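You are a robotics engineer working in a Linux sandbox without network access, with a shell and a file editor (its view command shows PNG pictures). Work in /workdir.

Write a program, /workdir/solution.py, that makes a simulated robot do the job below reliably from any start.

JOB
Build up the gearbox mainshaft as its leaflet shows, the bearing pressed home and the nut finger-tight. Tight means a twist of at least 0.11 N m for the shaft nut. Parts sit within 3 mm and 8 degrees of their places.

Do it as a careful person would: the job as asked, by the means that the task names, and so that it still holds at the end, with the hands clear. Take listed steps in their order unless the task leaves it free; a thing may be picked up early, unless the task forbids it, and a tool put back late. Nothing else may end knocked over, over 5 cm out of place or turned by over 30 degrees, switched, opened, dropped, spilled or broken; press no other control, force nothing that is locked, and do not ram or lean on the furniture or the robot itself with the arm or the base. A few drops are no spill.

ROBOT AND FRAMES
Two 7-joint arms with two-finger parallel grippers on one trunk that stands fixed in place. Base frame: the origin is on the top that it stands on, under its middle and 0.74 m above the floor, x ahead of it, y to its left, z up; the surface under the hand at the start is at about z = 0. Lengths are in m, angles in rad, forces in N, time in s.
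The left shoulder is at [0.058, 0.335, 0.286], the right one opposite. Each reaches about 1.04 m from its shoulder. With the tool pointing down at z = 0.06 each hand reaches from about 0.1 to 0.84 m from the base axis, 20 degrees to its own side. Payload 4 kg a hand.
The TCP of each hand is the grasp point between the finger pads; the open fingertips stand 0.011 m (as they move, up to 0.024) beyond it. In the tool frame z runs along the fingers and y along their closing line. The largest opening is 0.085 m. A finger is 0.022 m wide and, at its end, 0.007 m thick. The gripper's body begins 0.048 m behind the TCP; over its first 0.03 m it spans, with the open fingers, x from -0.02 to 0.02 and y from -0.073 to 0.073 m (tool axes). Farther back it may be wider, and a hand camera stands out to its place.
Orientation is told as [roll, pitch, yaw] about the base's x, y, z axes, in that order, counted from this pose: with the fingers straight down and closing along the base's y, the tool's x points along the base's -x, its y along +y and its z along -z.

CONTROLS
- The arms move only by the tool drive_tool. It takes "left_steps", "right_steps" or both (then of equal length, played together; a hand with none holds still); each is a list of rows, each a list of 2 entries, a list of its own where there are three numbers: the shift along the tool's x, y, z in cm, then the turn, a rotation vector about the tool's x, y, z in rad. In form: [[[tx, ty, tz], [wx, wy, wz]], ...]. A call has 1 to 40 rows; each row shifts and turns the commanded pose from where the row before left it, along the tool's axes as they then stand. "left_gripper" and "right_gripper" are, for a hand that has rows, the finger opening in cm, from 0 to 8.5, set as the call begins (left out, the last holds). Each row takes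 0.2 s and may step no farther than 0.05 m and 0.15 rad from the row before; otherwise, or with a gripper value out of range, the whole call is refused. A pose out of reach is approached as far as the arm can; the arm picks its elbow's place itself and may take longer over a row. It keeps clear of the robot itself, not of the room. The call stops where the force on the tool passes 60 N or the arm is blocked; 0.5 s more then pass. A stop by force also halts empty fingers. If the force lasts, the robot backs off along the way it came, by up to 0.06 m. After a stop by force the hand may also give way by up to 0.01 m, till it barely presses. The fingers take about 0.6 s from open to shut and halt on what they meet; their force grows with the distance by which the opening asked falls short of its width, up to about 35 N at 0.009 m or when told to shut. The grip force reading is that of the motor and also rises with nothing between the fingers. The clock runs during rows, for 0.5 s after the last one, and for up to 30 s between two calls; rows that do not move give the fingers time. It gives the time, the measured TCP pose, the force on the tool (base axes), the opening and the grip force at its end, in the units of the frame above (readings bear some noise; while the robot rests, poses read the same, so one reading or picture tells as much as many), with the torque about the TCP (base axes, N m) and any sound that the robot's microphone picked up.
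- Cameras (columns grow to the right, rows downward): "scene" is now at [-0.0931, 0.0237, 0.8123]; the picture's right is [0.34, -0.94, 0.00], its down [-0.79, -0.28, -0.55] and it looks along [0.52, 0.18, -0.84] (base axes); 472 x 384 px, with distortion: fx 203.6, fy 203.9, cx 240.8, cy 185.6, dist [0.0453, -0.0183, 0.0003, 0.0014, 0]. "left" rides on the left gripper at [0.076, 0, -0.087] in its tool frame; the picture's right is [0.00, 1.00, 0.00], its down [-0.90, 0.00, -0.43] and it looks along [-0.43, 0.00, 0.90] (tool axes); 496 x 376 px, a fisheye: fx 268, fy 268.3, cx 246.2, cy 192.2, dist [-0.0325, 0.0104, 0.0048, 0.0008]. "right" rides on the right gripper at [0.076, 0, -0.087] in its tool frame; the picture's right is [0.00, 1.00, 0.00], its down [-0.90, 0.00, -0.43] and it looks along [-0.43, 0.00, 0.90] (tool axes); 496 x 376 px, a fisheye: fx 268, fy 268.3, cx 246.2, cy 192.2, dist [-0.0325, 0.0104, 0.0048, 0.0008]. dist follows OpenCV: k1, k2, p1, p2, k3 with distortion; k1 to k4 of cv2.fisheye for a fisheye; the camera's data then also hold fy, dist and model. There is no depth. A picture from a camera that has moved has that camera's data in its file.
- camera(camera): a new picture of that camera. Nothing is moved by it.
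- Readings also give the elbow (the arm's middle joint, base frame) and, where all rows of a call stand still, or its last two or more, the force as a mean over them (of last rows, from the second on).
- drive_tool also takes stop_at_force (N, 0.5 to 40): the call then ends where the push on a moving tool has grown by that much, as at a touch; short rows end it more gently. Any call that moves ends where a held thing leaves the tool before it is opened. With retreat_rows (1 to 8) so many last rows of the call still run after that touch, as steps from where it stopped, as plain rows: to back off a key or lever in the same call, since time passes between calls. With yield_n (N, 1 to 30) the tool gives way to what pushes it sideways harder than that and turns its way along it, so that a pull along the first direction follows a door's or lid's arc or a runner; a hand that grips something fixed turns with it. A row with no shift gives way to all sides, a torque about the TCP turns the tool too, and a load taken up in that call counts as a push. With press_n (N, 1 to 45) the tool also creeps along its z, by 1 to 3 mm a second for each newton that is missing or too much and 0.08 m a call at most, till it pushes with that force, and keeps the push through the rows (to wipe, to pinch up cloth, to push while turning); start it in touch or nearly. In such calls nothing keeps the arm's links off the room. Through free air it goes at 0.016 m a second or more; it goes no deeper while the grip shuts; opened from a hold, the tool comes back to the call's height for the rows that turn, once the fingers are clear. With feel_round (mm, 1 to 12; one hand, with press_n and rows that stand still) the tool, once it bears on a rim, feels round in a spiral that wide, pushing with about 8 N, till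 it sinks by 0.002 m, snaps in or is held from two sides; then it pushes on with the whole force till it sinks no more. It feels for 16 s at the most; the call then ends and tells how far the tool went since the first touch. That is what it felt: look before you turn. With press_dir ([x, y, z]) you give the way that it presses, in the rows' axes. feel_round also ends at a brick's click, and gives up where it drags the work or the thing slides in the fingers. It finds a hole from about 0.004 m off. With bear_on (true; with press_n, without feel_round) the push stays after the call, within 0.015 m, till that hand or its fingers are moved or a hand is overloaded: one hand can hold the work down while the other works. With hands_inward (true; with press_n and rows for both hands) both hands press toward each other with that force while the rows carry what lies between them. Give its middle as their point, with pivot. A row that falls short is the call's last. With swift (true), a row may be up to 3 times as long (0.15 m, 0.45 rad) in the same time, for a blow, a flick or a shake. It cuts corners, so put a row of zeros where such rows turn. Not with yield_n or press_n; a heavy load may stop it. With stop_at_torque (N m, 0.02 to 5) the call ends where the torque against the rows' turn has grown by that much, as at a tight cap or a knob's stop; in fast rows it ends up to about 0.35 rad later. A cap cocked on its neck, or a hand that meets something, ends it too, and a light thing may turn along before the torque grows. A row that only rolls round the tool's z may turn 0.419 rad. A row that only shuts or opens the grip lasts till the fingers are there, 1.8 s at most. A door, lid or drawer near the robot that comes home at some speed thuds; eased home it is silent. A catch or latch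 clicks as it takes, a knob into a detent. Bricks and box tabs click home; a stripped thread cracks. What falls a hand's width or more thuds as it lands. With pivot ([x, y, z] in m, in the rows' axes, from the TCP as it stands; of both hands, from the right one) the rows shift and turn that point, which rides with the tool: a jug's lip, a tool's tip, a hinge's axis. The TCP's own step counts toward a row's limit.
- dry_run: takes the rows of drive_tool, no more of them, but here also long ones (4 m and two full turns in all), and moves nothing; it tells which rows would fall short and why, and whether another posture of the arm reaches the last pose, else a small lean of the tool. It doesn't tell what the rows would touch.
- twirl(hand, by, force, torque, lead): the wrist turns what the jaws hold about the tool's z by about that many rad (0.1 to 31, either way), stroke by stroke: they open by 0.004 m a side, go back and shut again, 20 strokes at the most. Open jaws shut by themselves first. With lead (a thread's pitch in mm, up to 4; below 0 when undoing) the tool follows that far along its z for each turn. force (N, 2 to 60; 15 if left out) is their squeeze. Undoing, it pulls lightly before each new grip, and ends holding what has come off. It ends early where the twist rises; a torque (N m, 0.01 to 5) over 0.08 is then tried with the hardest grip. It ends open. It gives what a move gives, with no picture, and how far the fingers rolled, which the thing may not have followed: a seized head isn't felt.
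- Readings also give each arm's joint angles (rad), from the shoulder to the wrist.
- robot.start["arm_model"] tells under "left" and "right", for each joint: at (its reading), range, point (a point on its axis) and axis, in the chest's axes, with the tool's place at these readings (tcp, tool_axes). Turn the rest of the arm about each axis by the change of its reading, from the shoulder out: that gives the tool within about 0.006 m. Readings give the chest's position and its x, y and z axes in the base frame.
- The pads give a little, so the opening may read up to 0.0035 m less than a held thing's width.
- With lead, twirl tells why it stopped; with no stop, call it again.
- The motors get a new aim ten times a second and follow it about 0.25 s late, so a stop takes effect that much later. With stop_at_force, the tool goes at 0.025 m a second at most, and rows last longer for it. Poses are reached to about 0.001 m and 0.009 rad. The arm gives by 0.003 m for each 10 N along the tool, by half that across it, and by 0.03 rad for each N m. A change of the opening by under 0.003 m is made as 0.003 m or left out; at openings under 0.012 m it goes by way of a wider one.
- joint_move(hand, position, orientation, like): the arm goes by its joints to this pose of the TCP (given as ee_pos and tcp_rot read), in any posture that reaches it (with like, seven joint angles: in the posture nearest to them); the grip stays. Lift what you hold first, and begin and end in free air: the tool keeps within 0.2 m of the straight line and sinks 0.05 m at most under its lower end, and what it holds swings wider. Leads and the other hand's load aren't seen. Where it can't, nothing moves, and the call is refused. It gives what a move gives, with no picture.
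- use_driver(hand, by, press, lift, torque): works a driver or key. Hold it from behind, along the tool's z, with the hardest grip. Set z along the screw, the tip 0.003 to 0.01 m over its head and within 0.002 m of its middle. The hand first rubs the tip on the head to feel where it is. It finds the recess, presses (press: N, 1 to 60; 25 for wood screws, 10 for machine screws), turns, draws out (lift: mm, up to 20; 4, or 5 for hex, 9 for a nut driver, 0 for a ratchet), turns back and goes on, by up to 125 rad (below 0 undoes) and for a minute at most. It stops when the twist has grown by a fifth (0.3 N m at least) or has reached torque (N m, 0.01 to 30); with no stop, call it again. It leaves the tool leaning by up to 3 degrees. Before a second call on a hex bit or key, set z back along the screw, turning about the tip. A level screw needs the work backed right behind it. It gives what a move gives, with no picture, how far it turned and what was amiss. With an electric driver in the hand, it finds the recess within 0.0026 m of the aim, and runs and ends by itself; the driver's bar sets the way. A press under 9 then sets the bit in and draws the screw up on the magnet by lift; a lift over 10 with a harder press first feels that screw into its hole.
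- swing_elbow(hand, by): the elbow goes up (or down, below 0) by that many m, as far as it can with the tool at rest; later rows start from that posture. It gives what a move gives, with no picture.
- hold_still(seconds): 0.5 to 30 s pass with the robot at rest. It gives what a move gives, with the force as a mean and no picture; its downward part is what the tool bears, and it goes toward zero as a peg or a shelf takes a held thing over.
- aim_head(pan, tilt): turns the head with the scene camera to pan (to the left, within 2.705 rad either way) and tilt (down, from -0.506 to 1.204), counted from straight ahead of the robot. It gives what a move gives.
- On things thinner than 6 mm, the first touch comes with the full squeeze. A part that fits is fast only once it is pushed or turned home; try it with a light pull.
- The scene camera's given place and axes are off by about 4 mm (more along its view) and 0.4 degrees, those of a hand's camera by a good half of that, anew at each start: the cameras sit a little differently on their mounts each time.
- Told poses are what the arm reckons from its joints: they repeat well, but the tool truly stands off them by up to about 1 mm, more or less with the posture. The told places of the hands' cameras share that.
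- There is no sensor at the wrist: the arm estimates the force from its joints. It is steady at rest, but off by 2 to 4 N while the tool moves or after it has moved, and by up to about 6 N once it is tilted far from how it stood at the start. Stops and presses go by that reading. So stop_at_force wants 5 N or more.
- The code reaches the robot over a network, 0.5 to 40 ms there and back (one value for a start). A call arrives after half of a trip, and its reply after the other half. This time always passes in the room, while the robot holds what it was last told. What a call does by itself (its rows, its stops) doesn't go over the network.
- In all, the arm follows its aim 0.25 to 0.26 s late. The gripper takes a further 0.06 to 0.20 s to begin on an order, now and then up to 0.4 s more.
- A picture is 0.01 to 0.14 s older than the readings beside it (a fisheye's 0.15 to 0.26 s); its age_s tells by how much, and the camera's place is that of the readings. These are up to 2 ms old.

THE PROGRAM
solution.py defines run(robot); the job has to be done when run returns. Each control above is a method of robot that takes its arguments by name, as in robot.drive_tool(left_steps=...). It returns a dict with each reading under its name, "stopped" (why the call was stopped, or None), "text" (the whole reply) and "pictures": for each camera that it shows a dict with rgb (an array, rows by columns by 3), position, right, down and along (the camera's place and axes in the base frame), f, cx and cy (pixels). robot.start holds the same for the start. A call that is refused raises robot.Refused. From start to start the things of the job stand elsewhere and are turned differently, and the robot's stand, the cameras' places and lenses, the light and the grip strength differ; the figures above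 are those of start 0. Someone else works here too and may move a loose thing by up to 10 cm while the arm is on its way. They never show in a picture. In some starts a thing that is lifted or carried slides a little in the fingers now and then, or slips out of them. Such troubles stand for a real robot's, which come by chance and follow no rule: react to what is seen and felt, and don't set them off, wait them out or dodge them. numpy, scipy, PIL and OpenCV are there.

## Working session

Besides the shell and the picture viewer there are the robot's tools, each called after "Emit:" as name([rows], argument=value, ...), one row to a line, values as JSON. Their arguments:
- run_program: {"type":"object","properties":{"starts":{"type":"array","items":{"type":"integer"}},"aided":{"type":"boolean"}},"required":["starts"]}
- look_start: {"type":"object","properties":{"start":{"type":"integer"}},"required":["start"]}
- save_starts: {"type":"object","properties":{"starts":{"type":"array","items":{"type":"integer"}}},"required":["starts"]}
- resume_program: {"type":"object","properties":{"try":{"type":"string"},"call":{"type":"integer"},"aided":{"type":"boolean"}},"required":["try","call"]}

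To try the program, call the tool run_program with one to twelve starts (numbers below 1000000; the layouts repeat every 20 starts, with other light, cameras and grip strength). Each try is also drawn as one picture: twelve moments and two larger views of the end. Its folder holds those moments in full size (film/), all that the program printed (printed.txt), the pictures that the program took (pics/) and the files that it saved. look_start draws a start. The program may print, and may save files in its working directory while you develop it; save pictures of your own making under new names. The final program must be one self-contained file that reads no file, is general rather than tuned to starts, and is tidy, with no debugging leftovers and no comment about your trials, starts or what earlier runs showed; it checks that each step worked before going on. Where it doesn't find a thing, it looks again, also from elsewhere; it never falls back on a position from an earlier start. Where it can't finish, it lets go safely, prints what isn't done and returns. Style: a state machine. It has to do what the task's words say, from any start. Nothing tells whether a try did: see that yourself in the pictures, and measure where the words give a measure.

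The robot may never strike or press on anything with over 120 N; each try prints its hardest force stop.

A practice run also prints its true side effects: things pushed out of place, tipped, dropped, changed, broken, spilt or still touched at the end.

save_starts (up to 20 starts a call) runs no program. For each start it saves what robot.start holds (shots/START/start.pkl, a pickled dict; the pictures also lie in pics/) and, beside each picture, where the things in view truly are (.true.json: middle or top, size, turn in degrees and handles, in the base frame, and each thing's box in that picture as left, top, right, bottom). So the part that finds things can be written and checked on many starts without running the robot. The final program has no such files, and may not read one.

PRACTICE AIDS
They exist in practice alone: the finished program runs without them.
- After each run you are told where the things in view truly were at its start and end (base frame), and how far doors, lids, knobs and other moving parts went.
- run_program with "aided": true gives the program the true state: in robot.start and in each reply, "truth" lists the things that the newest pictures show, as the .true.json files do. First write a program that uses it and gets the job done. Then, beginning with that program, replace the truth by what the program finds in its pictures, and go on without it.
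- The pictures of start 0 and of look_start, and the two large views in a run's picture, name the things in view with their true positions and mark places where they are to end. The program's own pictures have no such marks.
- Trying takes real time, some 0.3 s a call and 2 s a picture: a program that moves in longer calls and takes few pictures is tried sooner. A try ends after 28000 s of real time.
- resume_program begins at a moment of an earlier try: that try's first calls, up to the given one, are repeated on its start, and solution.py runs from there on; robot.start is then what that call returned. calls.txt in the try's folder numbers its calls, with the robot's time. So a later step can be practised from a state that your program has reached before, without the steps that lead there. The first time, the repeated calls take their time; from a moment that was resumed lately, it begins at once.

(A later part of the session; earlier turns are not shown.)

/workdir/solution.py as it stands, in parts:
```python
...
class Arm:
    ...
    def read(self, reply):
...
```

```bash
cd /workdir/dev; cat t_throw.py dbg.py zv.py; ls ../runs/028_start180; grep -v SLID ../runs/028_start180/debug.txt | cut -c1-230 | head -220
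```

```text
class Odd(Job):
    """Drops each part once, then sees whether it is recovered."""
    def __init__(self, robot):
        super().__init__(robot)
        self.rnd = np.random.default_rng(int(abs(robot.start['pictures']['scene']['f'] * 1e4)) % 100000)
        self.todo = [4, 4, 12, 4, int(self.rnd.choice([11, 8, 1]))]; self.step = self.todo.pop(0); self.thrown = False

    def aim(self):
        arm = self.arm
        if self.thrown:
            print('RECOVERED', self.kind.name, self.setbacks); spot = self.stand_on_mat(); self.thrown = False
            if not self.todo: return self.finish
            same = self.todo[0] == self.step
            self.step, self.setbacks, self.doubted = self.todo.pop(0), 0, []
            if same and spot is not None:
                self.part = self.part.stood_at(spot); return self.inspect
            return self.survey
        cl = Clearance(self.bench, self.shaft); plans = []
        for _ in range(400):
            spot = self.mat + np.r_[self.rnd.uniform(-0.08, 0.08), self.rnd.uniform(-0.2, 0.2), self.rnd.uniform(0.07, 0.13)]
            if np.linalg.norm((spot - self.shaft)[:2]) < 0.1 or self.bench.under(cl.maps[..., 2], spot + ring(0.03)).max() > 0: continue
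            ax = tool_axes(self.rnd.uniform(0, 6.28), self.rnd.choice([-1, 1]) * self.rnd.uniform(1.0, 1.5))
            if cl.cost(spot[None], ax[None], 0.085)[0] < 1: plans.append((arm, [(spot, ax)]))
        plan = self.first_playable(cl, plans)
        if plan: self.travel(cl, *plan[1][0])
        arm.wait(4, opening=0.085); self.hold = None; self.thrown = True
        t = nearest(self.kind.name, arm.position); arm.look(); t = nearest(self.kind.name, arm.position)
        print('THROWN', self.kind.name, bool(plan), t and (t['centre'], t['tilt'])); say('THROWN', t and (t['centre'], t['tilt']))
        arm.move(arm.position + 0.08 * UP, arm.axes)
        return self.survey


def run(robot):
    try:
        Odd(robot).run()
    finally:
        dump()
import pickle, time, resource
np.set_printoptions(precision=3,suppress=True,linewidth=200)
LOG=[]; TRUTH=[None]; NOW={'state':'','step':0}; OUT=open('debug.txt','w'); T0=time.time(); JOB=[None]; HELD=[None]; PLACES={}
def say(*a): print('    ',*[np.round(x,3) if isinstance(x,(float,np.floating)) else (np.round(x,1) if isinstance(x,np.ndarray) and np.abs(x).max()>0.9 else x) for x in a],file=OUT,flush=True)
def note(job,state):
    JOB[0]=job; NOW.update(state=state.__name__,step=job.step); print(f"[{job.step} {STEPS[min(job.step,12)][0].name}] {state.__name__} t={max(a.reply['t'] for a in job.arms):.0f} real={time.time()-T0:.0f} pic={len(LOG)} mem={resource.getrusage(0).ru_maxrss>>10}",file=OUT,flush=True)
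def record(arm,reply):
    TRUTH[0]=reply.get('truth'); pic=dict(reply['pictures'][arm.side]); pic['rgb']=cv2.imencode('.png',np.asarray(pic['rgb']))[1]
    LOG.append(dict(NOW,cam=arm.side,pic=pic,truth=TRUTH[0],tcp=(arm.position,arm.axes,arm.opening),eye=arm.eye))
def heard(arm):
    r=arm.reply; extra=[l[:200] for l in r['text'].split('\n') if 'heard' in l or 'reach' in l]
    if extra or (r['stopped'] and "row's line" not in r['text']): say('!',arm.position,(r['stopped'] or '')[:160],extra)
    if r.get('truth'): TRUTH[0]=r['truth']
    h=JOB[0].hold; t=h and arm is JOB[0].arm and nearest(h.kind.name,arm.position)
    if not t: HELD[0]=None; return
    now=np.r_[1000*arm.axes.T@(np.array(t['centre'])-arm.position),t['tilt']-np.degrees(np.arccos(min(1,-arm.axes[2,2])))]
    if HELD[0] is not None and (np.linalg.norm((now-HELD[0])[:3])>2.2 or abs(now[3]-HELD[0][3])>4): say('SLID',HELD[0],'->',now,'at',arm.position,'gap',arm.opening); HELD[0]=now
    if HELD[0] is None: HELD[0]=now
def nearest(name,p):
    T=[t for t in TRUTH[0] or [] if t['name']==name]
    return min(T,key=lambda t:np.linalg.norm(np.array(t['centre'])-p)) if T else None
def against_truth(S):
    LOG[-1]['sight']=(S.kind.name,S.values,S.merit); t=nearest(S.kind.name,S.centre)
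    return ['merit',round(S.merit,2),S.centre,'tilt',round(np.degrees(S.tilt))]+(['err',(1000*(S.centre-t['centre'])).round(1),'true tilt',t['tilt']] if t else [])
def true_shaft():
    t=nearest('gearbox mainshaft',np.zeros(3)); return np.r_[t['centre'][:2],0.196] if t else np.zeros(3)
def true_nut(arm):
    TRUTH[0]=arm.reply.get('truth'); t=nearest('shaft nut',arm.position); return t and (t['foot_top_z'][0],t['yaw'])
def in_hand(job,new,match):
    h=job.hold; a=job.arm; LOG[-1]['hold']=(h.kind.name,h.top,h.tilt,h.turn); t=nearest(h.kind.name,a.position)
    say('hand',round(match,2),'change',(1000*(new.top-h.top)).round(1),np.degrees([new.tilt-h.tilt,new.turn-h.turn]).round(1),*(['true-new',(1000*(a.axes.T@(np.array(t['centre'])-a.position)-(new.top+new.foot)/2)).round(1),'tilt',t['tilt']] if t else []))
def seat_log(job,heights,match,seated):
    LOG[-1]['shaft']=job.shaft; k,z=STEPS[job.step]; t=nearest(k.name,np.r_[job.shaft[:2],z])
    say('seat',*[f'{match[m].max():.2f}@{1000*(heights[m][match[m].argmax()]-z):+.0f}' for m in (seated,~seated)],*(['TRUE foot',t['foot_top_z'][0],'OK' if abs(t['foot_top_z'][0]-z)<0.0025 else 'WRONG',t['centre'],t['tilt']] if t else []))
def dump(): pickle.dump(LOG,open('log.pkl','wb'))

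def dry_log(text,poses):
    ok='fall short' not in text
    if not ok: DRY.write(f"{NOW} {poses[-1][0]} h={split_axes(poses[-1][1])[0]:.2f} lean={split_axes(poses[-1][1])[1]} n={len(poses)} {text[:400]!r}\n"); DRY.flush()
    return ok
DRY=open('dry.txt','w')

from dsx import *
exec(src('p2_kinds','p4_find'))
KN={k.name:k for k in KINDS}
def draw(v,k,values,half=0.04,n=260,c=None):
    top=values[:3]; uv=v.project(top if c is None else c); r=half/np.linalg.norm(top-v.origin)*268; z=n/2/r
    M=np.array([[z,0,n/2-z*uv[0]],[0,z,n/2-z*uv[1]]]); im=cv2.warpAffine(v.rgb,M,(n,n),flags=cv2.INTER_CUBIC)
    im=np.clip(im*min(2,150/im.mean()),0,255).astype(np.uint8)
    if k:
        for p in v.project(top+k.outline.lines[0]@pose_axes(values[3:]).T)[::2]:
            q=(M@np.r_[p,1]).round().astype(int); cv2.circle(im,(int(q[0]),int(q[1])),0,(255,0,255),-1)
    return im
def vw(e): P,T,_=e['tcp']; return View(e['pic'],P+T@e['eye'],T@HAND_CAMERA_AXES,(P,T))
def bench_of(V,known=None,shaft=None):
    B=Bench(V,known)
    l=B.cells.reshape(-1,3)[np.argmax(B.roundness(0.056)*B.floor(B.cells))] if not known else known.plate.centre
    tip,turn,m=find_stand(B,l); B.add_plate(tip,turn); B.tip,B.match=tip,m
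    return B
def cached_bench(d,L):
    f=f'/tmp/bench_{d}.pkl'
    if not os.path.exists(f):
        B=bench_of([vw(e) for e in L if e['state'] in('survey0','survey')][:8]); B.views=[]; B.cells=B.cells.astype(np.float32); pickle.dump(B,open(f,'wb'))
    return pickle.load(open(f,'rb'))
KN['double sliding gearU']=UPTURNED
calls.txt
debug.txt
dry.txt
film
film.png
log.pkl
pics
printed.txt
solution.py
[4 double sliding gear] find_mat t=0 real=0 pic=0 mem=84
[4 double sliding gear] survey t=11 real=4 pic=0 mem=96
     stand [0.367 0.25  0.196] -0.016 0.534 [0.355 0.25  0.   ] [0.27 0.14]
[4 double sliding gear] choose t=38 real=29 pic=8 mem=230
     candidates [0.11, 0.08, -0.07, -0.07, -0.08]
[4 double sliding gear] inspect t=38 real=59 pic=8 mem=270
     grasp right [0.246 0.313 0.056] heading 0.8 tilt 0.0 lean 0.0 cost 1.2
     from [0.18  0.275 0.1  ] cost 0.0 effort 0.862
     look merit 0.45 [0.245 0.311 0.028] tilt 0 err [-0.2 -1.  -0.6] true tilt 0
[4 double sliding gear] approach t=56 real=66 pic=9 mem=285
     grasp right [0.245 0.311 0.055] heading 0.55 tilt 0.0 lean 0.0 cost 1.3
     hover merit 0.28 [0.245 0.311 0.029] tilt 0 err [-0.4 -0.7  0.4] true tilt 0
     grasp right [0.245 0.311 0.056] heading 0.55 tilt 0.0 lean 0.0 cost 1.3
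[4 double sliding gear] take t=59 real=69 pic=10 mem=288
     closed 0.042 off [ 0.341  0.334 -0.376] hold [-0.5  0.   8.9] 0.005
[4 double sliding gear] set_down t=69 real=73 pic=10 mem=288
     set down [0.292 0.077 0.012]
[4 double sliding gear] inspect t=79 real=79 pic=10 mem=289
     grasp left [0.292 0.077 0.055] heading 1.05 tilt 0.0 lean 0.0 cost 1.2
     from [0.254 0.011 0.099] cost 0.0 effort 0.784
     look merit 0.44 [0.293 0.078 0.03 ] tilt 0 err [-0.4  0.1  0.6] true tilt 0
[4 double sliding gear] approach t=92 real=86 pic=11 mem=303
     grasp left [0.293 0.078 0.056] heading 1.05 tilt 0.0 lean 0.0 cost 1.2
     hover merit 0.29 [0.292 0.078 0.029] tilt 0 err [-0.6  0.3  0.3] true tilt 0
     grasp left [0.292 0.078 0.056] heading 1.04 tilt 0.0 lean 0.0 cost 1.2
[4 double sliding gear] take t=94 real=89 pic=12 mem=303
     closed 0.0
     SETBACK the grip is not as wide as the part
[4 double sliding gear] inspect t=104 real=93 pic=12 mem=303
     grasp left [0.292 0.078 0.056] heading 1.04 tilt 0.0 lean 0.0 cost 1.2
     from [0.254 0.012 0.099] cost 0.0 effort 0.785
     look merit -1.03 [0.298 0.088 0.035] tilt 104 err [-15.3 -67.    6. ] true tilt 0
     SETBACK has been moved
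[4 double sliding gear] survey t=107 real=98 pic=13 mem=306
     stand [0.366 0.251 0.196] 0.006 0.587 [0.356 0.252 0.   ] [0.271 0.14 ]
[4 double sliding gear] choose t=137 real=117 pic=21 mem=366
     candidates [(0.18, 1.0), (-0.07, 0.5), 0.08, (-0.14, 0.5), (-0.17, 0.5)]
[4 double sliding gear] inspect t=137 real=128 pic=21 mem=366
     grasp left [0.314 0.156 0.055] heading 0.32 tilt 0.0 lean 0.0 cost 1.2
     from [0.24  0.136 0.099] cost 0.0 effort 0.8
     look merit 0.46 [0.313 0.155 0.03 ] tilt 0 err [0.2 0.4 0.7] true tilt 0
[4 double sliding gear] approach t=160 real=138 pic=22 mem=366
     grasp left [0.313 0.155 0.056] heading 0.32 tilt 0.0 lean 0.0 cost 1.2
     hover merit 0.26 [0.313 0.155 0.029] tilt 0 err [ 0.3  0.3 -0.4] true tilt 0
     grasp left [0.313 0.155 0.055] heading 0.32 tilt 0.0 lean 0.0 cost 1.2
[4 double sliding gear] take t=162 real=141 pic=23 mem=366
     closed 0.04 off [ 0.495  0.123 -0.005] hold [-0.5 -0.   9.3] 0.002
[4 double sliding gear] aim t=171 real=145 pic=23 mem=366
     tried 1
     THROWN ([0.343, 0.329, 0.029], 0)
[4 double sliding gear] survey t=180 real=152 pic=24 mem=366
     ! [0.523 0.57  0.358]  ['left hand out of reach, approached as far as the arm can: row 16 (row 16: joint 1 at its end (1 is at the shoulder); short by 0.012 m and 0.017 rad)']
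     ! [0.523 0.571 0.358]  ['left hand out of reach, approached as far as the arm can: row 2 (row 2: joint 1 at its end (1 is at the shoulder); short by 0.034 m and 0.052 rad)']
     ! [0.523 0.572 0.359]  ['left hand out of reach, approached as far as the arm can: row 2 (row 2: joint 1 at its end (1 is at the shoulder); short by 0.034 m and 0.052 rad)']
     unwind left [0.523 0.572 0.359] [-3.061, -0.794, -1.567, 1.131, -0.958, 1.819, 0.442]
     unwound [0.28 0.85 0.38] [-1.138, 0.654, 0.103, 0.693, -0.068, 1.794, 0.04] None
     stand [0.366 0.251 0.196] 0.01 0.51 [0.356 0.25  0.   ] [0.14  0.268]
[4 double sliding gear] choose t=214 real=178 pic=32 mem=379
     candidates [(0.14, 1.0), 0.13, (-0.11, 0.5), (-0.13, 0.5), (-0.17, 0.5)]
[4 double sliding gear] inspect t=214 real=198 pic=32 mem=379
     grasp left [0.343 0.33  0.057] heading 1.64 tilt 0.0 lean 0.0 cost 1.8
     from [0.381 0.396 0.1  ] cost 0.15 effort 1.325
     look merit 0.37 [0.343 0.329 0.03 ] tilt 0 err [-0.2 -0.1  0.6] true tilt 0
[4 double sliding gear] approach t=240 real=208 pic=33 mem=379
     grasp left [0.343 0.329 0.056] heading 1.64 tilt 0.0 lean 0.0 cost 1.8
     hover merit 0.26 [0.343 0.329 0.03 ] tilt 0 err [-0.4  0.   0.6] true tilt 0
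     grasp left [0.343 0.329 0.056] heading 1.63 tilt 0.0 lean 0.0 cost 1.8
[4 double sliding gear] take t=250 real=214 pic=34 mem=379
     closed 0.04 off [-0.706 -0.503  0.01 ] hold [0.4 0.  9.3] 0.004
[4 double sliding gear] aim t=260 real=219 pic=34 mem=379
     set down [0.292 0.077 0.012]
[4 double sliding gear] inspect t=270 real=227 pic=34 mem=379
     grasp left [0.292 0.077 0.055] heading 1.57 tilt 0.0 lean 0.0 cost 1.2
     from [0.272 0.004 0.099] cost 0.0 effort 0.858
     look merit 0.43 [0.292 0.078 0.03 ] tilt 0 err [-0.6  1.   0.6] true tilt 0
[4 double sliding gear] approach t=273 real=231 pic=35 mem=379
     grasp left [0.292 0.078 0.056] heading 1.31 tilt 0.0 lean 0.0 cost 1.2
     hover merit 0.35 [0.292 0.078 0.03 ] tilt 0 err [-0.6  0.9  0.6] true tilt 0
     grasp left [0.292 0.078 0.056] heading 1.3 tilt 0.0 lean 0.0 cost 1.2
[4 double sliding gear] take t=275 real=235 pic=36 mem=379
     closed 0.042 off [-0.163 -0.004 -0.317] hold [0. 0. 9.] 0.004
[4 double sliding gear] aim t=285 real=240 pic=36 mem=379
     THROWN ([0.317, 0.127, 0.029], 0)
[4 double sliding gear] survey t=292 real=245 pic=37 mem=379
     stand [0.366 0.254 0.196] 0.005 0.563 [0.355 0.252 0.   ] [0.27 0.14]
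[4 double sliding gear] choose t=323 real=266 pic=45 mem=418
     candidates [(0.14, 1.0), (-0.13, 0.5), 0.06, (-0.14, 0.5), (-0.15, 0.5)]
[4 double sliding gear] inspect t=323 real=279 pic=45 mem=418
     grasp left [0.317 0.128 0.055] heading 1.65 tilt 0.0 lean 0.0 cost 1.2
     from [0.317 0.052 0.099] cost 0.0 effort 0.808
     look merit 0.31 [0.316 0.127 0.03 ] tilt 1 err [-0.7 -0.2  0.7] true tilt 0
[4 double sliding gear] approach t=345 real=290 pic=46 mem=418
     grasp left [0.317 0.127 0.056] heading 1.72 tilt 0.0 lean 0.01 cost 1.2
     hover merit 0.28 [0.316 0.127 0.03 ] tilt 0 err [-0.7 -0.1  0.6] true tilt 0
     grasp left [0.316 0.127 0.056] heading 1.65 tilt 0.0 lean 0.0 cost 1.2
[4 double sliding gear] take t=348 real=294 pic=47 mem=418
     closed 0.042 off [0.003 0.13  0.274] hold [-0.1 -0.   9.6] -0.005
[4 double sliding gear] aim t=358 real=298 pic=47 mem=418
     set down [0.292 0.077 0.012]
[12 shaft nut] survey t=367 real=304 pic=47 mem=418
     ! [0.534 0.565 0.36 ]  ['left hand out of reach, approached as far as the arm can: row 16 (row 16: joint 1 at its end (1 is at the shoulder); short by 0.012 m and 0.017 rad)']
     ! [0.534 0.565 0.36 ]  ['left hand out of reach, approached as far as the arm can: row 2 (row 2: joint 1 at its end (1 is at the shoulder); short by 0.035 m and 0.052 rad)']
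     ! [0.533 0.566 0.361]  ['left hand out of reach, approached as far as the arm can: row 2 (row 2: joint 1 at its end (1 is at the shoulder); short by 0.035 m and 0.052 rad)']
     unwind left [0.533 0.566 0.361] [-3.061, -0.845, -1.487, 1.101, -1.044, 1.878, 0.447]
     unwound [0.28 0.85 0.38] [-1.134, 0.661, 0.112, 0.677, -0.072, 1.806, 0.04] None
     stand [0.365 0.251 0.196] 0.003 0.497 [0.355 0.25  0.   ] [0.14 0.27]
[12 shaft nut] choose t=402 real=329 pic=55 mem=418
     candidates [0.63, (0.02, 1.0), (0.01, 1.0), (0.0, 1.0), 0.22]
[12 shaft nut] inspect t=402 real=334 pic=55 mem=418
     grasp right [0.273 0.222 0.039] heading -0.49 tilt 0.0 lean 0.0 cost 2.4
     from [0.207 0.26  0.075] cost 0.0 effort 0.793
     look merit 0.42 [0.273 0.221 0.017] tilt 0 err [-1.2  0.3 -1. ] true tilt 0
[12 shaft nut] approach t=413 real=341 pic=56 mem=418
     grasp right [0.273 0.221 0.04 ] heading -0.47 tilt 0.0 lean 0.0 cost 2.4
     hover merit 0.53 [0.274 0.221 0.016] tilt 0 err [-0.2 -0.  -1.8] true tilt 0
     grasp right [0.274 0.221 0.039] heading -0.46 tilt 0.0 lean 0.0 cost 2.3
[12 shaft nut] take t=415 real=343 pic=57 mem=418
     closed 0.022 off [-0.687  0.309 -0.037] hold [ 0.8  0.  17. ] -0.003
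[12 shaft nut] set_down t=424 real=350 pic=57 mem=418
     set down [0.356 0.141 0.012]
[12 shaft nut] inspect t=434 real=357 pic=57 mem=419
     grasp left [0.356 0.141 0.04 ] heading 0.0 tilt 0.0 lean 0.0 cost 2.3
     from [0.283 0.161 0.076] cost 0.0 effort 0.858
     look merit 0.61 [0.356 0.142 0.017] tilt 0 err [ 0.2  0.2 -1.1] true tilt 0
[12 shaft nut] approach t=446 real=364 pic=58 mem=419
     grasp left [0.356 0.142 0.039] heading -0.52 tilt 0.0 lean 0.0 cost 2.3
     hover merit 0.66 [0.356 0.142 0.017] tilt 0 err [ 0.2  0.1 -1.1] true tilt 0
     grasp left [0.356 0.142 0.039] heading -0.54 tilt 0.0 lean 0.0 cost 2.3
[12 shaft nut] take t=449 real=367 pic=59 mem=419
     closed 0.022 off [ 1.1 -0.7 -0.3] hold [-1.3 -0.  16.7] 0.0
[12 shaft nut] aim t=458 real=371 pic=59 mem=419
     THROWN ([0.366, 0.143, 0.018], 0)
[12 shaft nut] survey t=467 real=377 pic=60 mem=419
     stand [0.366 0.254 0.196] -0.002 0.568 [0.355 0.252 0.   ] [0.14 0.27]
[12 shaft nut] choose t=496 real=400 pic=68 mem=419
     candidates [(0.57, 1.0), (0.09, 0.5), (0.04, 0.5), 0.24, 0.24]
[12 shaft nut] inspect t=496 real=406 pic=68 mem=419
     grasp left [0.366 0.145 0.039] heading -0.12 tilt 0.0 lean 0.0 cost 2.3
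     from [0.293 0.165 0.075] cost 0.0 effort 0.824
     look merit 0.55 [0.366 0.144 0.017] tilt 0 err [ 0.1  1.2 -1.1] true tilt 0
[12 shaft nut] approach t=513 real=413 pic=69 mem=419
     grasp left [0.366 0.144 0.039] heading -0.11 tilt 0.0 lean 0.0 cost 2.3
     hover merit 0.66 [0.366 0.144 0.017] tilt 0 err [ 0.1  1.1 -1.1] true tilt 0
     grasp left [0.366 0.144 0.039] heading -0.1 tilt 0.0 lean 0.0 cost 2.3
[12 shaft nut] take t=517 real=415 pic=70 mem=419
     closed 0.022 off [-0.382 -0.413 -0.253] hold [ 0.4 -0.  16.8] -0.004
[12 shaft nut] aim t=526 real=420 pic=70 mem=419
     set down [0.292 0.461 0.012]
[4 double sliding gear] survey t=537 real=428 pic=70 mem=419
     ! [0.525 0.569 0.359]  ['left hand out of reach, approached as far as the arm can: row 15 (row 15: joint 1 at its end (1 is at the shoulder); short by 0.014 m and 0.017 rad)']
     ! [0.525 0.57  0.361]  ['left hand out of reach, approached as far as the arm can: row 2 (row 2: joint 1 at its end (1 is at the shoulder); short by 0.034 m and 0.052 rad)']
     ! [0.525 0.57  0.36 ]  ['left hand out of reach, approached as far as the arm can: row 2 (row 2: joint 1 at its end (1 is at the shoulder); short by 0.034 m and 0.052 rad)']
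     unwind left [0.525 0.57  0.36 ] [-3.058, -0.84, -1.48, 1.122, -1.026, 1.871, 0.473]
     unwound [0.28 0.85 0.38] [-1.133, 0.658, 0.113, 0.688, -0.072, 1.796, 0.04] None
     stand [0.365 0.252 0.196] -0.002 0.567 [0.355 0.251 0.   ] [0.14  0.269]
[4 double sliding gear] choose t=569 real=451 pic=78 mem=419
     candidates [0.15, 0.12, (-0.13, 0.5), (-0.13, 0.5), (-0.36, 1.0)]
[4 double sliding gear] inspect t=569 real=463 pic=78 mem=419
     grasp left [0.292 0.078 0.054] heading 1.24 tilt 0.0 lean 0.0 cost 1.2
     from [0.272 0.005 0.098] cost 0.0 effort 0.804
     look merit 0.44 [0.292 0.078 0.03 ] tilt 0 err [-0.1  1.   0.6] true tilt 0
[4 double sliding gear] approach t=595 real=476 pic=79 mem=419
     grasp left [0.292 0.078 0.056] heading 1.25 tilt 0.0 lean 0.0 cost 1.2
     hover merit 0.32 [0.292 0.078 0.03 ] tilt 0 err [0.  0.9 0.7] true tilt 0
     grasp left [0.292 0.078 0.056] heading 1.24 tilt 0.0 lean 0.0 cost 1.2
[4 double sliding gear] take t=598 real=480 pic=80 mem=419
     closed 0.04 off [0.159 0.031 0.517] hold [-0.  -0.   9.8] -0.005
     ! [0.291 0.078 0.125] stopped in row 5 (left hand): the held thing left the tool; the commanded pose is now the measured one []
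[4 double sliding gear] recover t=607 real=485 pic=80 mem=419
     SETBACK slipped out of the fingers
[4 double sliding gear] survey t=608 real=486 pic=80 mem=419
     stand [0.366 0.253 0.196] 0.021 0.555 [0.355 0.251 0.   ] [0.271 0.14 ]
[4 double sliding gear] choose t=638 real=510 pic=88 mem=419
     candidates [(0.19, 1.0), (-0.12, 0.5), (-0.14, 0.5), 0.05, (-0.18, 0.5)]
[4 double sliding gear] inspect t=638 real=521 pic=88 mem=419
     grasp left [0.379 0.139 0.057] heading -2.89 tilt -0.6 lean 0.6 cost 6.4
     from [0.309 0.141 0.099] cost 0.8 effort 1.346
     look merit 0.51 [0.385 0.141 0.03 ] tilt 0 err [-0.1  0.8  0.6] true tilt 180
[4 double sliding gear] approach t=660 real=531 pic=89 mem=419
     grasp left [0.385 0.135 0.057] heading -1.58 tilt -0.6 lean 0.6 cost 5.5
     hover merit 0.37 [0.385 0.141 0.028] tilt 0 err [-0.   0.7 -0.7] true tilt 180
     grasp left [0.385 0.135 0.056] heading -1.58 tilt -0.6 lean 0.6 cost 5.5
[4 double sliding gear] take t=666 real=537 pic=90 mem=419
     closed 0.048 off [-0.013  0.206 -0.331] hold [ 0.9  0.  11.8] -0.601
[4 double sliding gear] set_down t=676 real=542 pic=90 mem=419
     set down [0.292 0.077 0.012]
[4 double sliding gear] inspect t=689 real=551 pic=90 mem=419
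     grasp left [0.289 0.072 0.057] heading 1.05 tilt 0.6 lean 0.6 cost 5.5
     from [0.254 0.011 0.099] cost 0.0 effort 0.951
     look merit 0.0 [0.291 0.077 0.036] tilt 100 err [0.3 0.8 0.3] true tilt 105
[4 double sliding gear] approach t=692 real=559 pic=91 mem=419
     grasp left [0.3   0.104 0.05 ] heading -2.11 tilt -1.0 lean 0.78 cost 22.5
     hover merit -0.04 [0.293 0.076 0.035] tilt 105 err [ 2.3 -0.3 -0.5] true tilt 105
     grasp left [0.306 0.103 0.043] heading -2.17 tilt -1.0 lean 0.87 cost 29.5
[4 double sliding gear] take t=701 real=566 pic=92 mem=419
     SETBACK a finger met something
[4 double sliding gear] inspect t=707 real=569 pic=92 mem=419
     grasp left [0.306 0.103 0.043] heading -2.17 tilt -1.0 lean 0.87 cost 30.4
     from [0.282 0.163 0.084] cost 0.0 effort 1.103
     look merit 0.11 [0.291 0.076 0.035] tilt 104 err [ 0.3  0.  -1.4] true tilt 105
[4 double sliding gear] approach t=711 real=575 pic=93 mem=419
     grasp left [0.309 0.099 0.042] heading -2.04 tilt -1.0 lean 0.86 cost 29.0
     hover merit 0.02 [0.291 0.076 0.034] tilt 105 err [ 0.1 -0.  -1.8] true tilt 105
     SETBACK is not as it was seen
[4 double sliding gear] inspect t=717 real=579 pic=94 mem=419
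     grasp left [0.309 0.099 0.042] heading -2.04 tilt -1.0 lean 0.86 cost 29.0
     from [0.337 0.156 0.083] cost 0.0 effort 1.02
     look merit -0.03 [0.291 0.076 0.036] tilt 106 err [ 0.4  0.1 -0.2] true tilt 105
[4 double sliding gear] approach t=723 real=584 pic=95 mem=419
     grasp left [0.31  0.099 0.046] heading -2.05 tilt -1.0 lean 0.88 cost 28.4
     hover merit -0.09 [0.291 0.076 0.036] tilt 106 err [ 0.4  0.1 -0.4] true tilt 105
     SETBACK is not as it was seen
[4 double sliding gear] survey t=728 real=588 pic=96 mem=419
     ! [0.534 0.565 0.361]  ['left hand out of reach, approached as far as the arm can: row 15 (row 15: joint 1 at its end (1 is at the shoulder); short by 0.011 m and 0.017 rad)']
     ! [0.533 0.565 0.361]  ['left hand out of reach, approached as far as the arm can: row 2 (row 2: joint 1 at its end (1 is at the shoulder); short by 0.035 m and 0.052 rad)']
     ! [0.533 0.566 0.362]  ['left hand out of reach, approached as far as the arm can: row 2 (row 2: joint 1 at its end (1 is at the shoulder); short by 0.035 m and 0.052 rad)']
     unwind left [0.533 0.566 0.362] [-3.061, -0.836, -1.503, 1.096, -1.028, 1.871, 0.435]
     unwound [0.28 0.85 0.38] [-1.143, 0.661, 0.084, 0.679, -0.051, 1.803, 0.031] None
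     stand [0.375 0.261 0.196] 0.029 0.559 [0.356 0.25  0.   ] [0.27  0.141]
[4 double sliding gear] choose t=764 real=609 pic=104 mem=419
```

```bash
cd /workdir/dev; grep -v SLID ../runs/028_start180/debug.txt | cut -c1-200 | sed -n '221,330p' | grep -v '^     !' ; echo ------189; grep -v SLID ../runs/028_start189/debug.txt | cut -c1-200 | grep -v '^     !' | grep -n -i -B12 -A40 'tilt 10[0-9]' | head -150
```

```text
     candidates [(0.1, 1.0), 0.09, (-0.06, 1.0), (-0.14, 0.4), (-0.18, 0.5)]
[4 double sliding gear] inspect t=764 real=628 pic=104 mem=419
     grasp left [0.308 0.099 0.042] heading -2.04 tilt -1.0 lean 0.85 cost 12.1
     from [0.337 0.157 0.083] cost 0.0 effort 1.019
     look merit 0.09 [0.292 0.077 0.036] tilt 105 err [ 0.6  0.6 -0.2] true tilt 105
[4 double sliding gear] approach t=789 real=638 pic=105 mem=419
     grasp left [0.309 0.099 0.043] heading -2.05 tilt -1.0 lean 0.86 cost 11.3
     hover merit 0.04 [0.291 0.077 0.035] tilt 105 err [-0.   0.8 -0.6] true tilt 105
     SETBACK is not as it was seen
[4 double sliding gear] choose t=794 real=641 pic=106 mem=419
[4 double sliding gear] inspect t=794 real=641 pic=106 mem=419
     grasp left [0.378 0.065 0.054] heading -1.98 tilt 0.0 lean 0.0 cost 1.2
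     from [0.416 0.13  0.097] cost 0.0 effort 0.815
     look merit 0.19 [0.381 0.062 0.028] tilt 0 err [ 90.2 -14.   -7.6] true tilt 105
     SETBACK something else lies there
[4 double sliding gear] choose t=799 real=645 pic=107 mem=419
[4 double sliding gear] inspect t=799 real=645 pic=107 mem=419
     grasp left [0.734 0.514 0.031] heading -1.34 tilt -1.0 lean 0.96 cost 183.5
     tried 1
     from [0.681 0.544 0.2  ] cost 0.0 effort 3.244
     look merit -0.83 [0.759 0.493 0.024] tilt 104 err [468.1 416.8 -12.4] true tilt 105
     SETBACK has been moved
[4 double sliding gear] survey t=810 real=651 pic=108 mem=419
     stand [0.376 0.26  0.196] 0.041 0.624 [0.356 0.252 0.   ] [0.271 0.141]
[4 double sliding gear] choose t=837 real=668 pic=116 mem=419
     candidates [(-0.18, 0.7), (-0.1, 0.5), (-0.05, 0.3), (-0.18, 0.4), (-0.26, 0.5)]
[4 double sliding gear] inspect t=837 real=679 pic=116 mem=419
     unwind right [ 0.393 -0.36   0.379] [2.101, -0.044, 2.208, 1.602, 0.037, 1.513, 0.024]
     unwound [ 0.394 -0.359  0.38 ] [1.93, -0.066, 1.997, 1.597, 0.061, 1.522, -0.012] None
     grasp left [0.373 0.305 0.075] heading 1.66 tilt -0.6 lean 0.6 cost 5.7
     from [0.308 0.261 0.148] cost 0.021 effort 1.491
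     look merit -0.17 [0.365 0.292 0.046] tilt 0 err [ 73.5 215.7  10.3] true tilt 105
     SETBACK something else lies there
[4 double sliding gear] choose t=866 real=691 pic=117 mem=419
[4 double sliding gear] inspect t=866 real=691 pic=117 mem=419
     tried 1
     grasp right [0.416 0.2   0.054] heading -0.36 tilt 1.0 lean 1.16 cost 15.0
     unwind right [ 0.394 -0.359  0.38 ] [1.93, -0.066, 1.997, 1.597, 0.061, 1.522, -0.012]
     unwound [ 0.393 -0.359  0.38 ] [1.876, -0.056, 1.951, 1.604, 0.054, 1.515, -0.007] None
     unwind right [ 0.393 -0.359  0.38 ] [1.876, -0.056, 1.951, 1.604, 0.054, 1.515, -0.007]
     unwound [ 0.393 -0.359  0.38 ] [-0.36, 0.058, -0.29, 1.569, 0.019, 1.517, -0.005] None
     tried 1
     from [0.345 0.177 0.13 ] cost 0.0 effort 1.526
     look merit -0.13 [0.406 0.229 0.052] tilt 104 err [115.  152.7  16.1] true tilt 105
     SETBACK something else lies there
[4 double sliding gear] choose t=890 real=702 pic=118 mem=419
[4 double sliding gear] inspect t=890 real=702 pic=118 mem=419
     grasp left [0.396 0.248 0.063] heading 1.61 tilt 1.0 lean 0.85 cost 60.5
     from [0.402 0.16  0.13 ] cost 0.0 effort 1.39
     look merit -0.08 [0.411 0.23  0.046] tilt 0 err [119.6 154.4  10.4] true tilt 105
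     SETBACK something else lies there
[4 double sliding gear] survey t=902 real=709 pic=119 mem=419
     stand [0.375 0.261 0.196] 0.031 0.572 [0.356 0.251 0.   ] [0.141 0.269]
[4 double sliding gear] choose t=930 real=729 pic=127 mem=419
     candidates [(-0.1, 0.4), (-0.03, 1.0), (-0.17, 0.5), (-0.07, 1.0), (-0.2, 0.5)]
[4 double sliding gear] inspect t=930 real=741 pic=127 mem=419
     grasp left [0.422 0.292 0.078] heading -0.04 tilt 0.8 lean 0.34 cost 9.4
     from [0.4   0.357 0.123] cost 0.0 effort 1.055
     look merit -0.12 [0.411 0.288 0.053] tilt 104 err [120.2 211.9  16.7] true tilt 105
     SETBACK something else lies there
[4 double sliding gear] choose t=951 real=750 pic=128 mem=419
[4 double sliding gear] inspect t=951 real=750 pic=128 mem=419
     grasp left [0.74  0.505 0.032] heading -1.34 tilt -1.0 lean 0.87 cost 196.2
     tried 1
     from [0.682 0.532 0.199] cost 0.535 effort 3.229
     look merit -0.52 [0.743 0.461 0.022] tilt 104 err [452.3 384.8 -14.2] true tilt 105
     SETBACK has been moved
[4 double sliding gear] survey t=958 real=754 pic=129 mem=419
     stand [0.376 0.261 0.196] 0.016 0.577 [0.356 0.251 0.   ] [0.271 0.141]
[4 double sliding gear] choose t=986 real=774 pic=137 mem=432
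     candidates [(-0.13, 0.5), (-0.13, 0.5), -0.07, -0.11, -0.13]
[4 double sliding gear] inspect t=986 real=784 pic=137 mem=432
     grasp left [0.336 0.262 0.058] heading 1.9 tilt 0.8 lean 1.02 cost 44.1
     from [0.34  0.174 0.132] cost 0.0 effort 1.443
     look merit -0.03 [0.345 0.235 0.052] tilt 105 err [ 53.9 158.9  16.1] true tilt 105
     SETBACK something else lies there
[4 double sliding gear] survey t=1006 real=792 pic=138 mem=432
     stand [0.375 0.26  0.196] 0.031 0.557 [0.355 0.249 0.   ] [0.14  0.269]
[4 double sliding gear] choose t=1033 real=810 pic=146 mem=454
     candidates [(-0.19, 0.5), -0.07, (-0.26, 0.4), 0.09, -0.13]
[4 double sliding gear] inspect t=1033 real=822 pic=146 mem=454
     grasp left [0.326 0.236 0.06 ] heading 1.04 tilt -1.0 lean 0.84 cost 15.2
     from [0.296 0.184 0.132] cost 0.0 effort 1.387
     look merit -0.12 [0.345 0.261 0.054] tilt 104 err [ 53.7 184.8  17.9] true tilt 105
     SETBACK something else lies there
[4 double sliding gear] choose t=1058 real=832 pic=147 mem=454
[4 double sliding gear] inspect t=1058 real=832 pic=147 mem=454
     grasp right [ 0.295 -0.153  0.031] heading 1.57 tilt -0.8 lean 1.02 cost 37.3
     from [ 0.295 -0.215  0.071] cost 0.45 effort 1.059
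     look merit -0.08 [ 0.295 -0.12   0.022] tilt 104 err [   3.6 -196.3  -14. ] true tilt 105
     SETBACK something else lies there
[4 double sliding gear] choose t=1070 real=838 pic=148 mem=454
[4 double sliding gear] inspect t=1070 real=838 pic=148 mem=454
     grasp left [0.334 0.25  0.055] heading 1.24 tilt -0.8 lean 1.01 cost 37.1
     from [0.319 0.193 0.131] cost 0.0 effort 1.431
     look merit -0.13 [0.352 0.28  0.052] tilt 103 err [ 61.4 204.5  16.5] true tilt 105
     SETBACK something else lies there
[4 double sliding gear] survey t=1082 real=844 pic=149 mem=454
     stand [0.376 0.261 0.196] 0.039 0.584 [0.355 0.251 0.   ] [0.271 0.14 ]
[4 double sliding gear] choose t=1112 real=862 pic=157 mem=454
     candidates [(-0.17, 0.4), (-0.23, 0.5), (-0.09, 0.5), (-0.18, 0.7), -0.1]
[4 double sliding gear] inspect t=1112 real=874 pic=157 mem=454
     grasp left [0.408 0.304 0.073] heading 1.36 tilt -0.6 lean 0.6 cost 17.3
     from [0.352 0.346 0.146] cost 0.3 effort 1.659
     look merit -0.11 [0.404 0.282 0.053] tilt 105 err [113.3 206.   17.4] true tilt 105
     SETBACK something else lies there
[4 double sliding gear] choose t=1135 real=882 pic=158 mem=454
[4 double sliding gear] inspect t=1135 real=882 pic=158 mem=454
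     grasp left [0.34  0.213 0.06 ] heading 1.35 tilt -1.0 lean 0.8 cost 8.3
     from [0.323 0.153 0.131] cost 0.0 effort 1.377
------189
37-     grasp left [0.181 0.032 0.056] heading 0.52 tilt 0.0 lean 0.0 cost 1.2
38-[4 double sliding gear] take t=134 real=114 pic=14 mem=308
39-     closed 0.04 off [ 0.72  -0.165  0.148] hold [-0.5 -0.   9.5] -0.004
40-[4 double sliding gear] aim t=144 real=119 pic=14 mem=308
41-     THROWN ([0.259, 0.096, 0.036], 31)
42-[4 double sliding gear] survey t=154 real=126 pic=15 mem=308
43-     stand [0.266 0.248 0.196] 0.01 0.617 [0.254 0.25  0.   ] [0.141 0.27 ]
44-[4 double sliding gear] choose t=187 real=147 pic=23 mem=364
45-     candidates [(-0.01, 1.0), (-0.1, 0.5), (-0.23, 0.8), (-0.12, 0.5), (-0.15, 0.6)]
46-[4 double sliding gear] inspect t=187 real=158 pic=23 mem=364
47-     grasp left [0.283 0.116 0.048] heading 0.57 tilt 1.0 lean 0.85 cost 35.7
48-     from [0.21  0.067 0.086] cost 0.1 effort 1.018
49:     look merit 0.05 [0.259 0.1   0.034] tilt 105 err [-0.2  4.4 -1.8] true tilt 31
50-[4 double sliding gear] approach t=211 real=168 pic=24 mem=364
51-     none playable 0
52-     SETBACK out of this hand's reach
53-[4 double sliding gear] inspect t=211 real=168 pic=24 mem=364
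54-     grasp right [0.233 0.112 0.042] heading -0.59 tilt -1.0 lean 0.86 cost 14.3
55-     from [0.171 0.129 0.083] cost 0.0 effort 1.035
56:     look merit -0.03 [0.256 0.093 0.034] tilt 104 err [-3.1 -2.8 -1.7] true tilt 31
57-     SETBACK something else lies there
58-[4 double sliding gear] survey t=226 real=178 pic=25 mem=364
59-     stand [0.265 0.25  0.196] -0.005 0.585 [0.255 0.251 0.   ] [0.269 0.14 ]
60-[4 double sliding gear] choose t=252 real=201 pic=33 mem=395
61-     candidates [(0.03, 1.0), (-0.22, 0.8), (-0.16, 0.6), (-0.19, 0.5), (-0.21, 0.5)]
62-[4 double sliding gear] inspect t=252 real=216 pic=33 mem=395
63-     grasp left [0.252 0.086 0.058] heading 0.47 tilt 0.0 lean 0.57 cost 2.6
64-     from [0.181 0.039 0.073] cost 0.0 effort 0.834
65-     look merit 0.28 [0.26  0.096 0.035] tilt 29 err [ 0.7 -0.2 -0.9] true tilt 31
66-[4 double sliding gear] approach t=275 real=225 pic=34 mem=395
67-     grasp left [0.253 0.085 0.058] heading 0.74 tilt 0.0 lean 0.51 cost 2.3
68-     hover merit 0.14 [0.259 0.095 0.036] tilt 32 err [ 0.2 -0.6  0.4] true tilt 31
69-     grasp left [0.251 0.084 0.059] heading 0.69 tilt 0.0 lean 0.55 cost 2.6
70-[4 double sliding gear] take t=277 real=228 pic=35 mem=395
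71-     closed 0.042 off [0.327 0.115 0.565] hold [-0.5 -0.   9.7] -0.003
72-[4 double sliding gear] set_down t=288 real=233 pic=35 mem=395
73-     set down [0.228 0.045 0.012]
74-[4 double sliding gear] inspect t=298 real=239 pic=35 mem=395
75-     grasp left [0.228 0.045 0.055] heading 0.52 tilt 0.0 lean 0.0 cost 1.2
76-     from [0.155 0.025 0.099] cost 0.0 effort 0.858
77-     look merit 0.48 [0.229 0.045 0.03 ] tilt 0 err [ 0.8 -0.1  0.6] true tilt 0
78-[4 double sliding gear] approach t=301 real=244 pic=36 mem=395
79-     grasp left [0.229 0.045 0.056] heading 0.31 tilt 0.0 lean 0.0 cost 1.2
80-     hover merit 0.33 [0.229 0.045 0.03 ] tilt 0 err [ 0.8 -0.1  0.6] true tilt 0
81-     grasp left [0.229 0.045 0.056] heading 0.31 tilt 0.0 lean 0.0 cost 1.2
82-[4 double sliding gear] take t=303 real=247 pic=37 mem=395
83-     closed 0.04 off [ 0.093 -0.33   0.514] hold [-0.  -0.   9.8] 0.002
84-[4 double sliding gear] aim t=313 real=252 pic=37 mem=395
85-     set down [0.228 0.045 0.012]
86-[4 double sliding gear] inspect t=322 real=258 pic=37 mem=395
87-     grasp left [0.228 0.045 0.055] heading 0.52 tilt 0.0 lean 0.0 cost 1.2
88-     from [0.155 0.025 0.099] cost 0.0 effort 0.858
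89-     look merit 0.49 [0.229 0.044 0.03 ] tilt 0 err [ 0.3 -0.   0.7] true tilt 0
90-[4 double sliding gear] approach t=326 real=261 pic=38 mem=395
91-     grasp left [0.229 0.044 0.056] heading 0.26 tilt 0.0 lean 0.0 cost 1.2
92-     hover merit 0.26 [0.229 0.044 0.029] tilt 1 err [ 0.2 -0.2  0.4] true tilt 0
93-     grasp left [0.23  0.044 0.056] heading 0.2 tilt 0.0 lean 0.01 cost 1.2
94-[4 double sliding gear] take t=328 real=264 pic=39 mem=395
95-     closed 0.042 off [ 0.685 -0.309  0.068] hold [-0.6 -0.   9.4] 0.002
96-[4 double sliding gear] set_down t=338 real=269 pic=39 mem=395
--
107-     closed 0.042 off [-0.082  0.059  0.398] hold [0.1 0.  9.7] 0.0
108-[4 double sliding gear] aim t=363 real=286 pic=41 mem=395
109-     THROWN ([0.24, 0.011, 0.036], 105)
110-[4 double sliding gear] survey t=372 real=293 pic=42 mem=395
111-     unwind left [0.519 0.57  0.364] [-3.063, -0.794, -1.559, 1.108, -0.946, 1.847, 0.367]
112-     unwound [0.28  0.848 0.38 ] [-1.134, 0.656, 0.106, 0.689, -0.066, 1.801, 0.044] None
113-     stand [0.266 0.247 0.196] 0.008 0.62 [0.254 0.251 0.   ] [0.27  0.141]
114-[4 double sliding gear] choose t=407 real=316 pic=50 mem=395
115-     candidates [(-0.05, 1.0), (-0.1, 0.5), 0.09, (-0.13, 0.5), (-0.14, 0.5)]
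116-[4 double sliding gear] inspect t=407 real=327 pic=50 mem=395
117-     grasp left [0.305 0.039 0.059] heading 1.18 tilt 0.8 lean 0.23 cost 4.7
118-     from [ 0.275 -0.004  0.122] cost 0.0 effort 0.878
119:     look merit 0.16 [0.295 0.021 0.036] tilt 108 err [1.5 0.1 1.1] true tilt 105
120-[4 double sliding gear] approach t=431 real=336 pic=51 mem=395
121-     grasp left [0.29  0.051 0.044] heading -1.04 tilt -1.0 lean 1.02 cost 86.2
122:     hover merit -0.04 [0.293 0.016 0.029] tilt 0 err [-0.  -5.3 -5.6] true tilt 105
123-     SETBACK is not as it was seen
124-[4 double sliding gear] inspect t=438 real=341 pic=52 mem=395
125-     tried 4
126-     grasp left [0.29  0.051 0.044] heading -1.04 tilt -1.0 lean 1.02 cost 86.2
127-     from [0.249 0.101 0.084] cost 0.0 effort 1.06
128:     look merit -0.02 [0.298 0.022 0.028] tilt 0 err [ 5.2  1.5 -6.5] true tilt 105
129-[4 double sliding gear] approach t=454 real=354 pic=53 mem=395
130-     grasp left [0.298 0.022 0.055] heading -0.05 tilt 0.0 lean 0.0 cost 1.3
131:     hover merit -0.02 [0.293 0.021 0.036] tilt 104 err [-0.1  0.5  1. ] true tilt 105
132-     grasp left [0.292 0.052 0.043] heading -0.95 tilt -1.0 lean 1.1 cost 136.6
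133:     hover merit -0.05 [0.293 0.021 0.035] tilt 106 err [ 0.3  0.2 -0.2] true tilt 105
134-     grasp left [0.292 0.052 0.041] heading -0.96 tilt -1.0 lean 1.13 cost 158.6
135-[4 double sliding gear] take t=464 real=363 pic=55 mem=395
136-     SETBACK a finger met something
137-[4 double sliding gear] inspect t=469 real=365 pic=55 mem=395
138-     tried 4
139-     grasp right [0.272 0.042 0.044] heading 1.96 tilt 1.0 lean 0.98 cost 79.3
140-     from [ 0.305 -0.038  0.083] cost 0.0 effort 1.052
141:     look merit 0.09 [0.293 0.02  0.035] tilt 104 err [-0.1 -0.7  0.5] true tilt 105
142-[4 double sliding gear] approach t=481 real=376 pic=56 mem=395
143-     tried 4
144-     grasp right [0.271 0.041 0.045] heading 1.96 tilt 1.0 lean 0.96 cost 54.7
145:     hover merit -0.09 [0.293 0.02  0.035] tilt 105 err [ 0.  -0.8  0.1] true tilt 105
146-     SETBACK is not as it was seen
147-[4 double sliding gear] survey t=487 real=382 pic=57 mem=395
148-     stand [0.266 0.25  0.196] 0.014 0.534 [0.255 0.25  0.   ] [0.14 0.27]
149-[4 double sliding gear] choose t=516 real=403 pic=65 mem=415
150-     candidates [(-0.02, 1.0), (-0.09, 1.0), 0.09, (-0.17, 0.5), (-0.2, 0.5)]
151-[4 double sliding gear] inspect t=516 real=418 pic=65 mem=415
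152-     tried 1
153-     grasp right [0.346 0.027 0.042] heading -0.25 tilt 1.0 lean 0.81 cost 8.7
154-     from [0.261 0.05  0.212] cost 0.0 effort 3.14
155:     look merit 0.01 [0.313 0.029 0.034] tilt 104 err [20.5  8.3 -1. ] true tilt 105
156-[4 double sliding gear] approach t=539 real=428 pic=66 mem=415
157-     grasp right [ 0.319 -0.     0.042] heading 1.75 tilt -1.0 lean 0.81 cost 56.3
158:     hover merit -0.06 [0.313 0.025 0.036] tilt 104 err [20.   3.7  0.8] true tilt 105
159-     SETBACK is not as it was seen
160-[4 double sliding gear] inspect t=545 real=432 pic=67 mem=415
161-     grasp right [ 0.319 -0.     0.042] heading 1.75 tilt -1.0 lean 0.81 cost 56.3
162-     from [ 0.243 -0.007  0.153] cost 0.342 effort 2.181
163:     look merit 0.06 [0.31  0.031 0.035] tilt 101 err [16.6 10.4  0.2] true tilt 105
164-[4 double sliding gear] approach t=551 real=436 pic=68 mem=415
165-     grasp right [0.295 0.057 0.045] heading -1.04 tilt -1.0 lean 0.76 cost 10.5
166:     hover merit -0.04 [0.31  0.031 0.036] tilt 101 err [16.7 10.3  1. ] true tilt 105
167-     grasp right [0.295 0.057 0.045] heading -1.05 tilt -1.0 lean 0.77 cost 10.6
168-[4 double sliding gear] take t=558 real=440 pic=69 mem=415
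169-     SETBACK a finger met something
170-[4 double sliding gear] inspect t=566 real=444 pic=69 mem=415
171-     grasp right [0.295 0.057 0.045] heading -1.05 tilt -1.0 lean 0.77 cost 10.6
172-     from [0.263 0.112 0.086] cost 0.7 effort 0.996
173:     look merit -0.03 [0.313 0.022 0.035] tilt 105 err [16.8  4.4  0.2] true tilt 105
174-[4 double sliding gear] approach t=570 real=448 pic=70 mem=415
175-     grasp right [ 0.321 -0.006  0.047] heading 1.85 tilt -1.0 lean 0.84 cost 38.0
176:     hover merit -0.08 [0.313 0.022 0.034] tilt 104 err [17.   3.6 -0.5] true tilt 105
177-     SETBACK is not as it was seen
178-[4 double sliding gear] choose t=579 real=454 pic=71 mem=415
179-[4 double sliding gear] inspect t=579 real=454 pic=71 mem=415
180-     none playable 0
181-     SETBACK out of reach
182-[4 double sliding gear] survey t=579 real=454 pic=71 mem=415
183-     unwind right [ 0.393 -0.362  0.379] [-2.215, -0.164, -1.871, 1.555, -0.159, 1.538, 0.258]
184-     unwound [ 0.394 -0.362  0.38 ] [-0.499, 0.068, -0.428, 1.56, 0.024, 1.52, -0.017] None
185-     stand [0.266 0.25  0.196] 0.015 0.619 [0.256 0.251 0.   ] [0.141 0.269]
186-[4 double sliding gear] choose t=614 real=478 pic=79 mem=415
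187-     candidates [(-0.15, 1.0), (-0.02, 0.4), (-0.11, 0.5), (-0.16, 0.5), 0.02]
188-[4 double sliding gear] inspect t=614 real=488 pic=79 mem=415
189-     grasp left [ 0.317 -0.003  0.046] heading -1.47 tilt 1.0 lean 0.86 cost 75.6
190-     from [0.321 0.086 0.214] cost 0.0 effort 3.153
191:     look merit -0.02 [0.316 0.022 0.035] tilt 107 err [19.5  4.3 -0.2] true tilt 105
192-[4 double sliding gear] approach t=633 real=496 pic=80 mem=416
193-     grasp left [ 0.312 -0.006  0.041] heading -1.53 tilt 1.0 lean 0.9 cost 55.3
194:     hover merit -0.12 [0.315 0.022 0.036] tilt 107 err [19.   4.4  1.3] true tilt 105
195-     grasp left [ 0.311 -0.007  0.046] heading -1.49 tilt 1.0 lean 0.9 cost 56.8
```

```bash
cd /workdir/dev; cat build.sh; ./build.sh final; wc -l ../solution.py; grep -n "DBG\|FIN\|truth" ../solution.py; python -c "import ast;ast.parse(open('/workdir/solution.py').read())"; cat ../runs/025_start160/printed.txt
```

```text
#!/bin/bash
cd /workdir/dev
if [ "$1" = final ]; then
  cat p0_head.py p1_view.py p2_kinds.py p4_find.py p3_arm.py p5_plan.py p6_job.py | grep -v '#DBG' | sed 's/^#FIN//' > ../solution.py
else
  cat p0_head.py dbg.py p1_view.py p2_kinds.py p4_find.py p3_arm.py p5_plan.py p6_job.py $1 > ../solution.py
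fi
python3 -m py_compile ../solution.py && wc -l ../solution.py; python3 -m pyflakes ../solution.py 2>/dev/null
1347 ../solution.py
1347 ../solution.py
bronze bush: the grip is not as wide as the part
bronze bush: has been moved
double sliding gear: something else lies there
bronze bush: slipped out of the fingers
ball bearing: slipped out of the fingers
seal sleeve: something else lies there
The mainshaft is built up.
```

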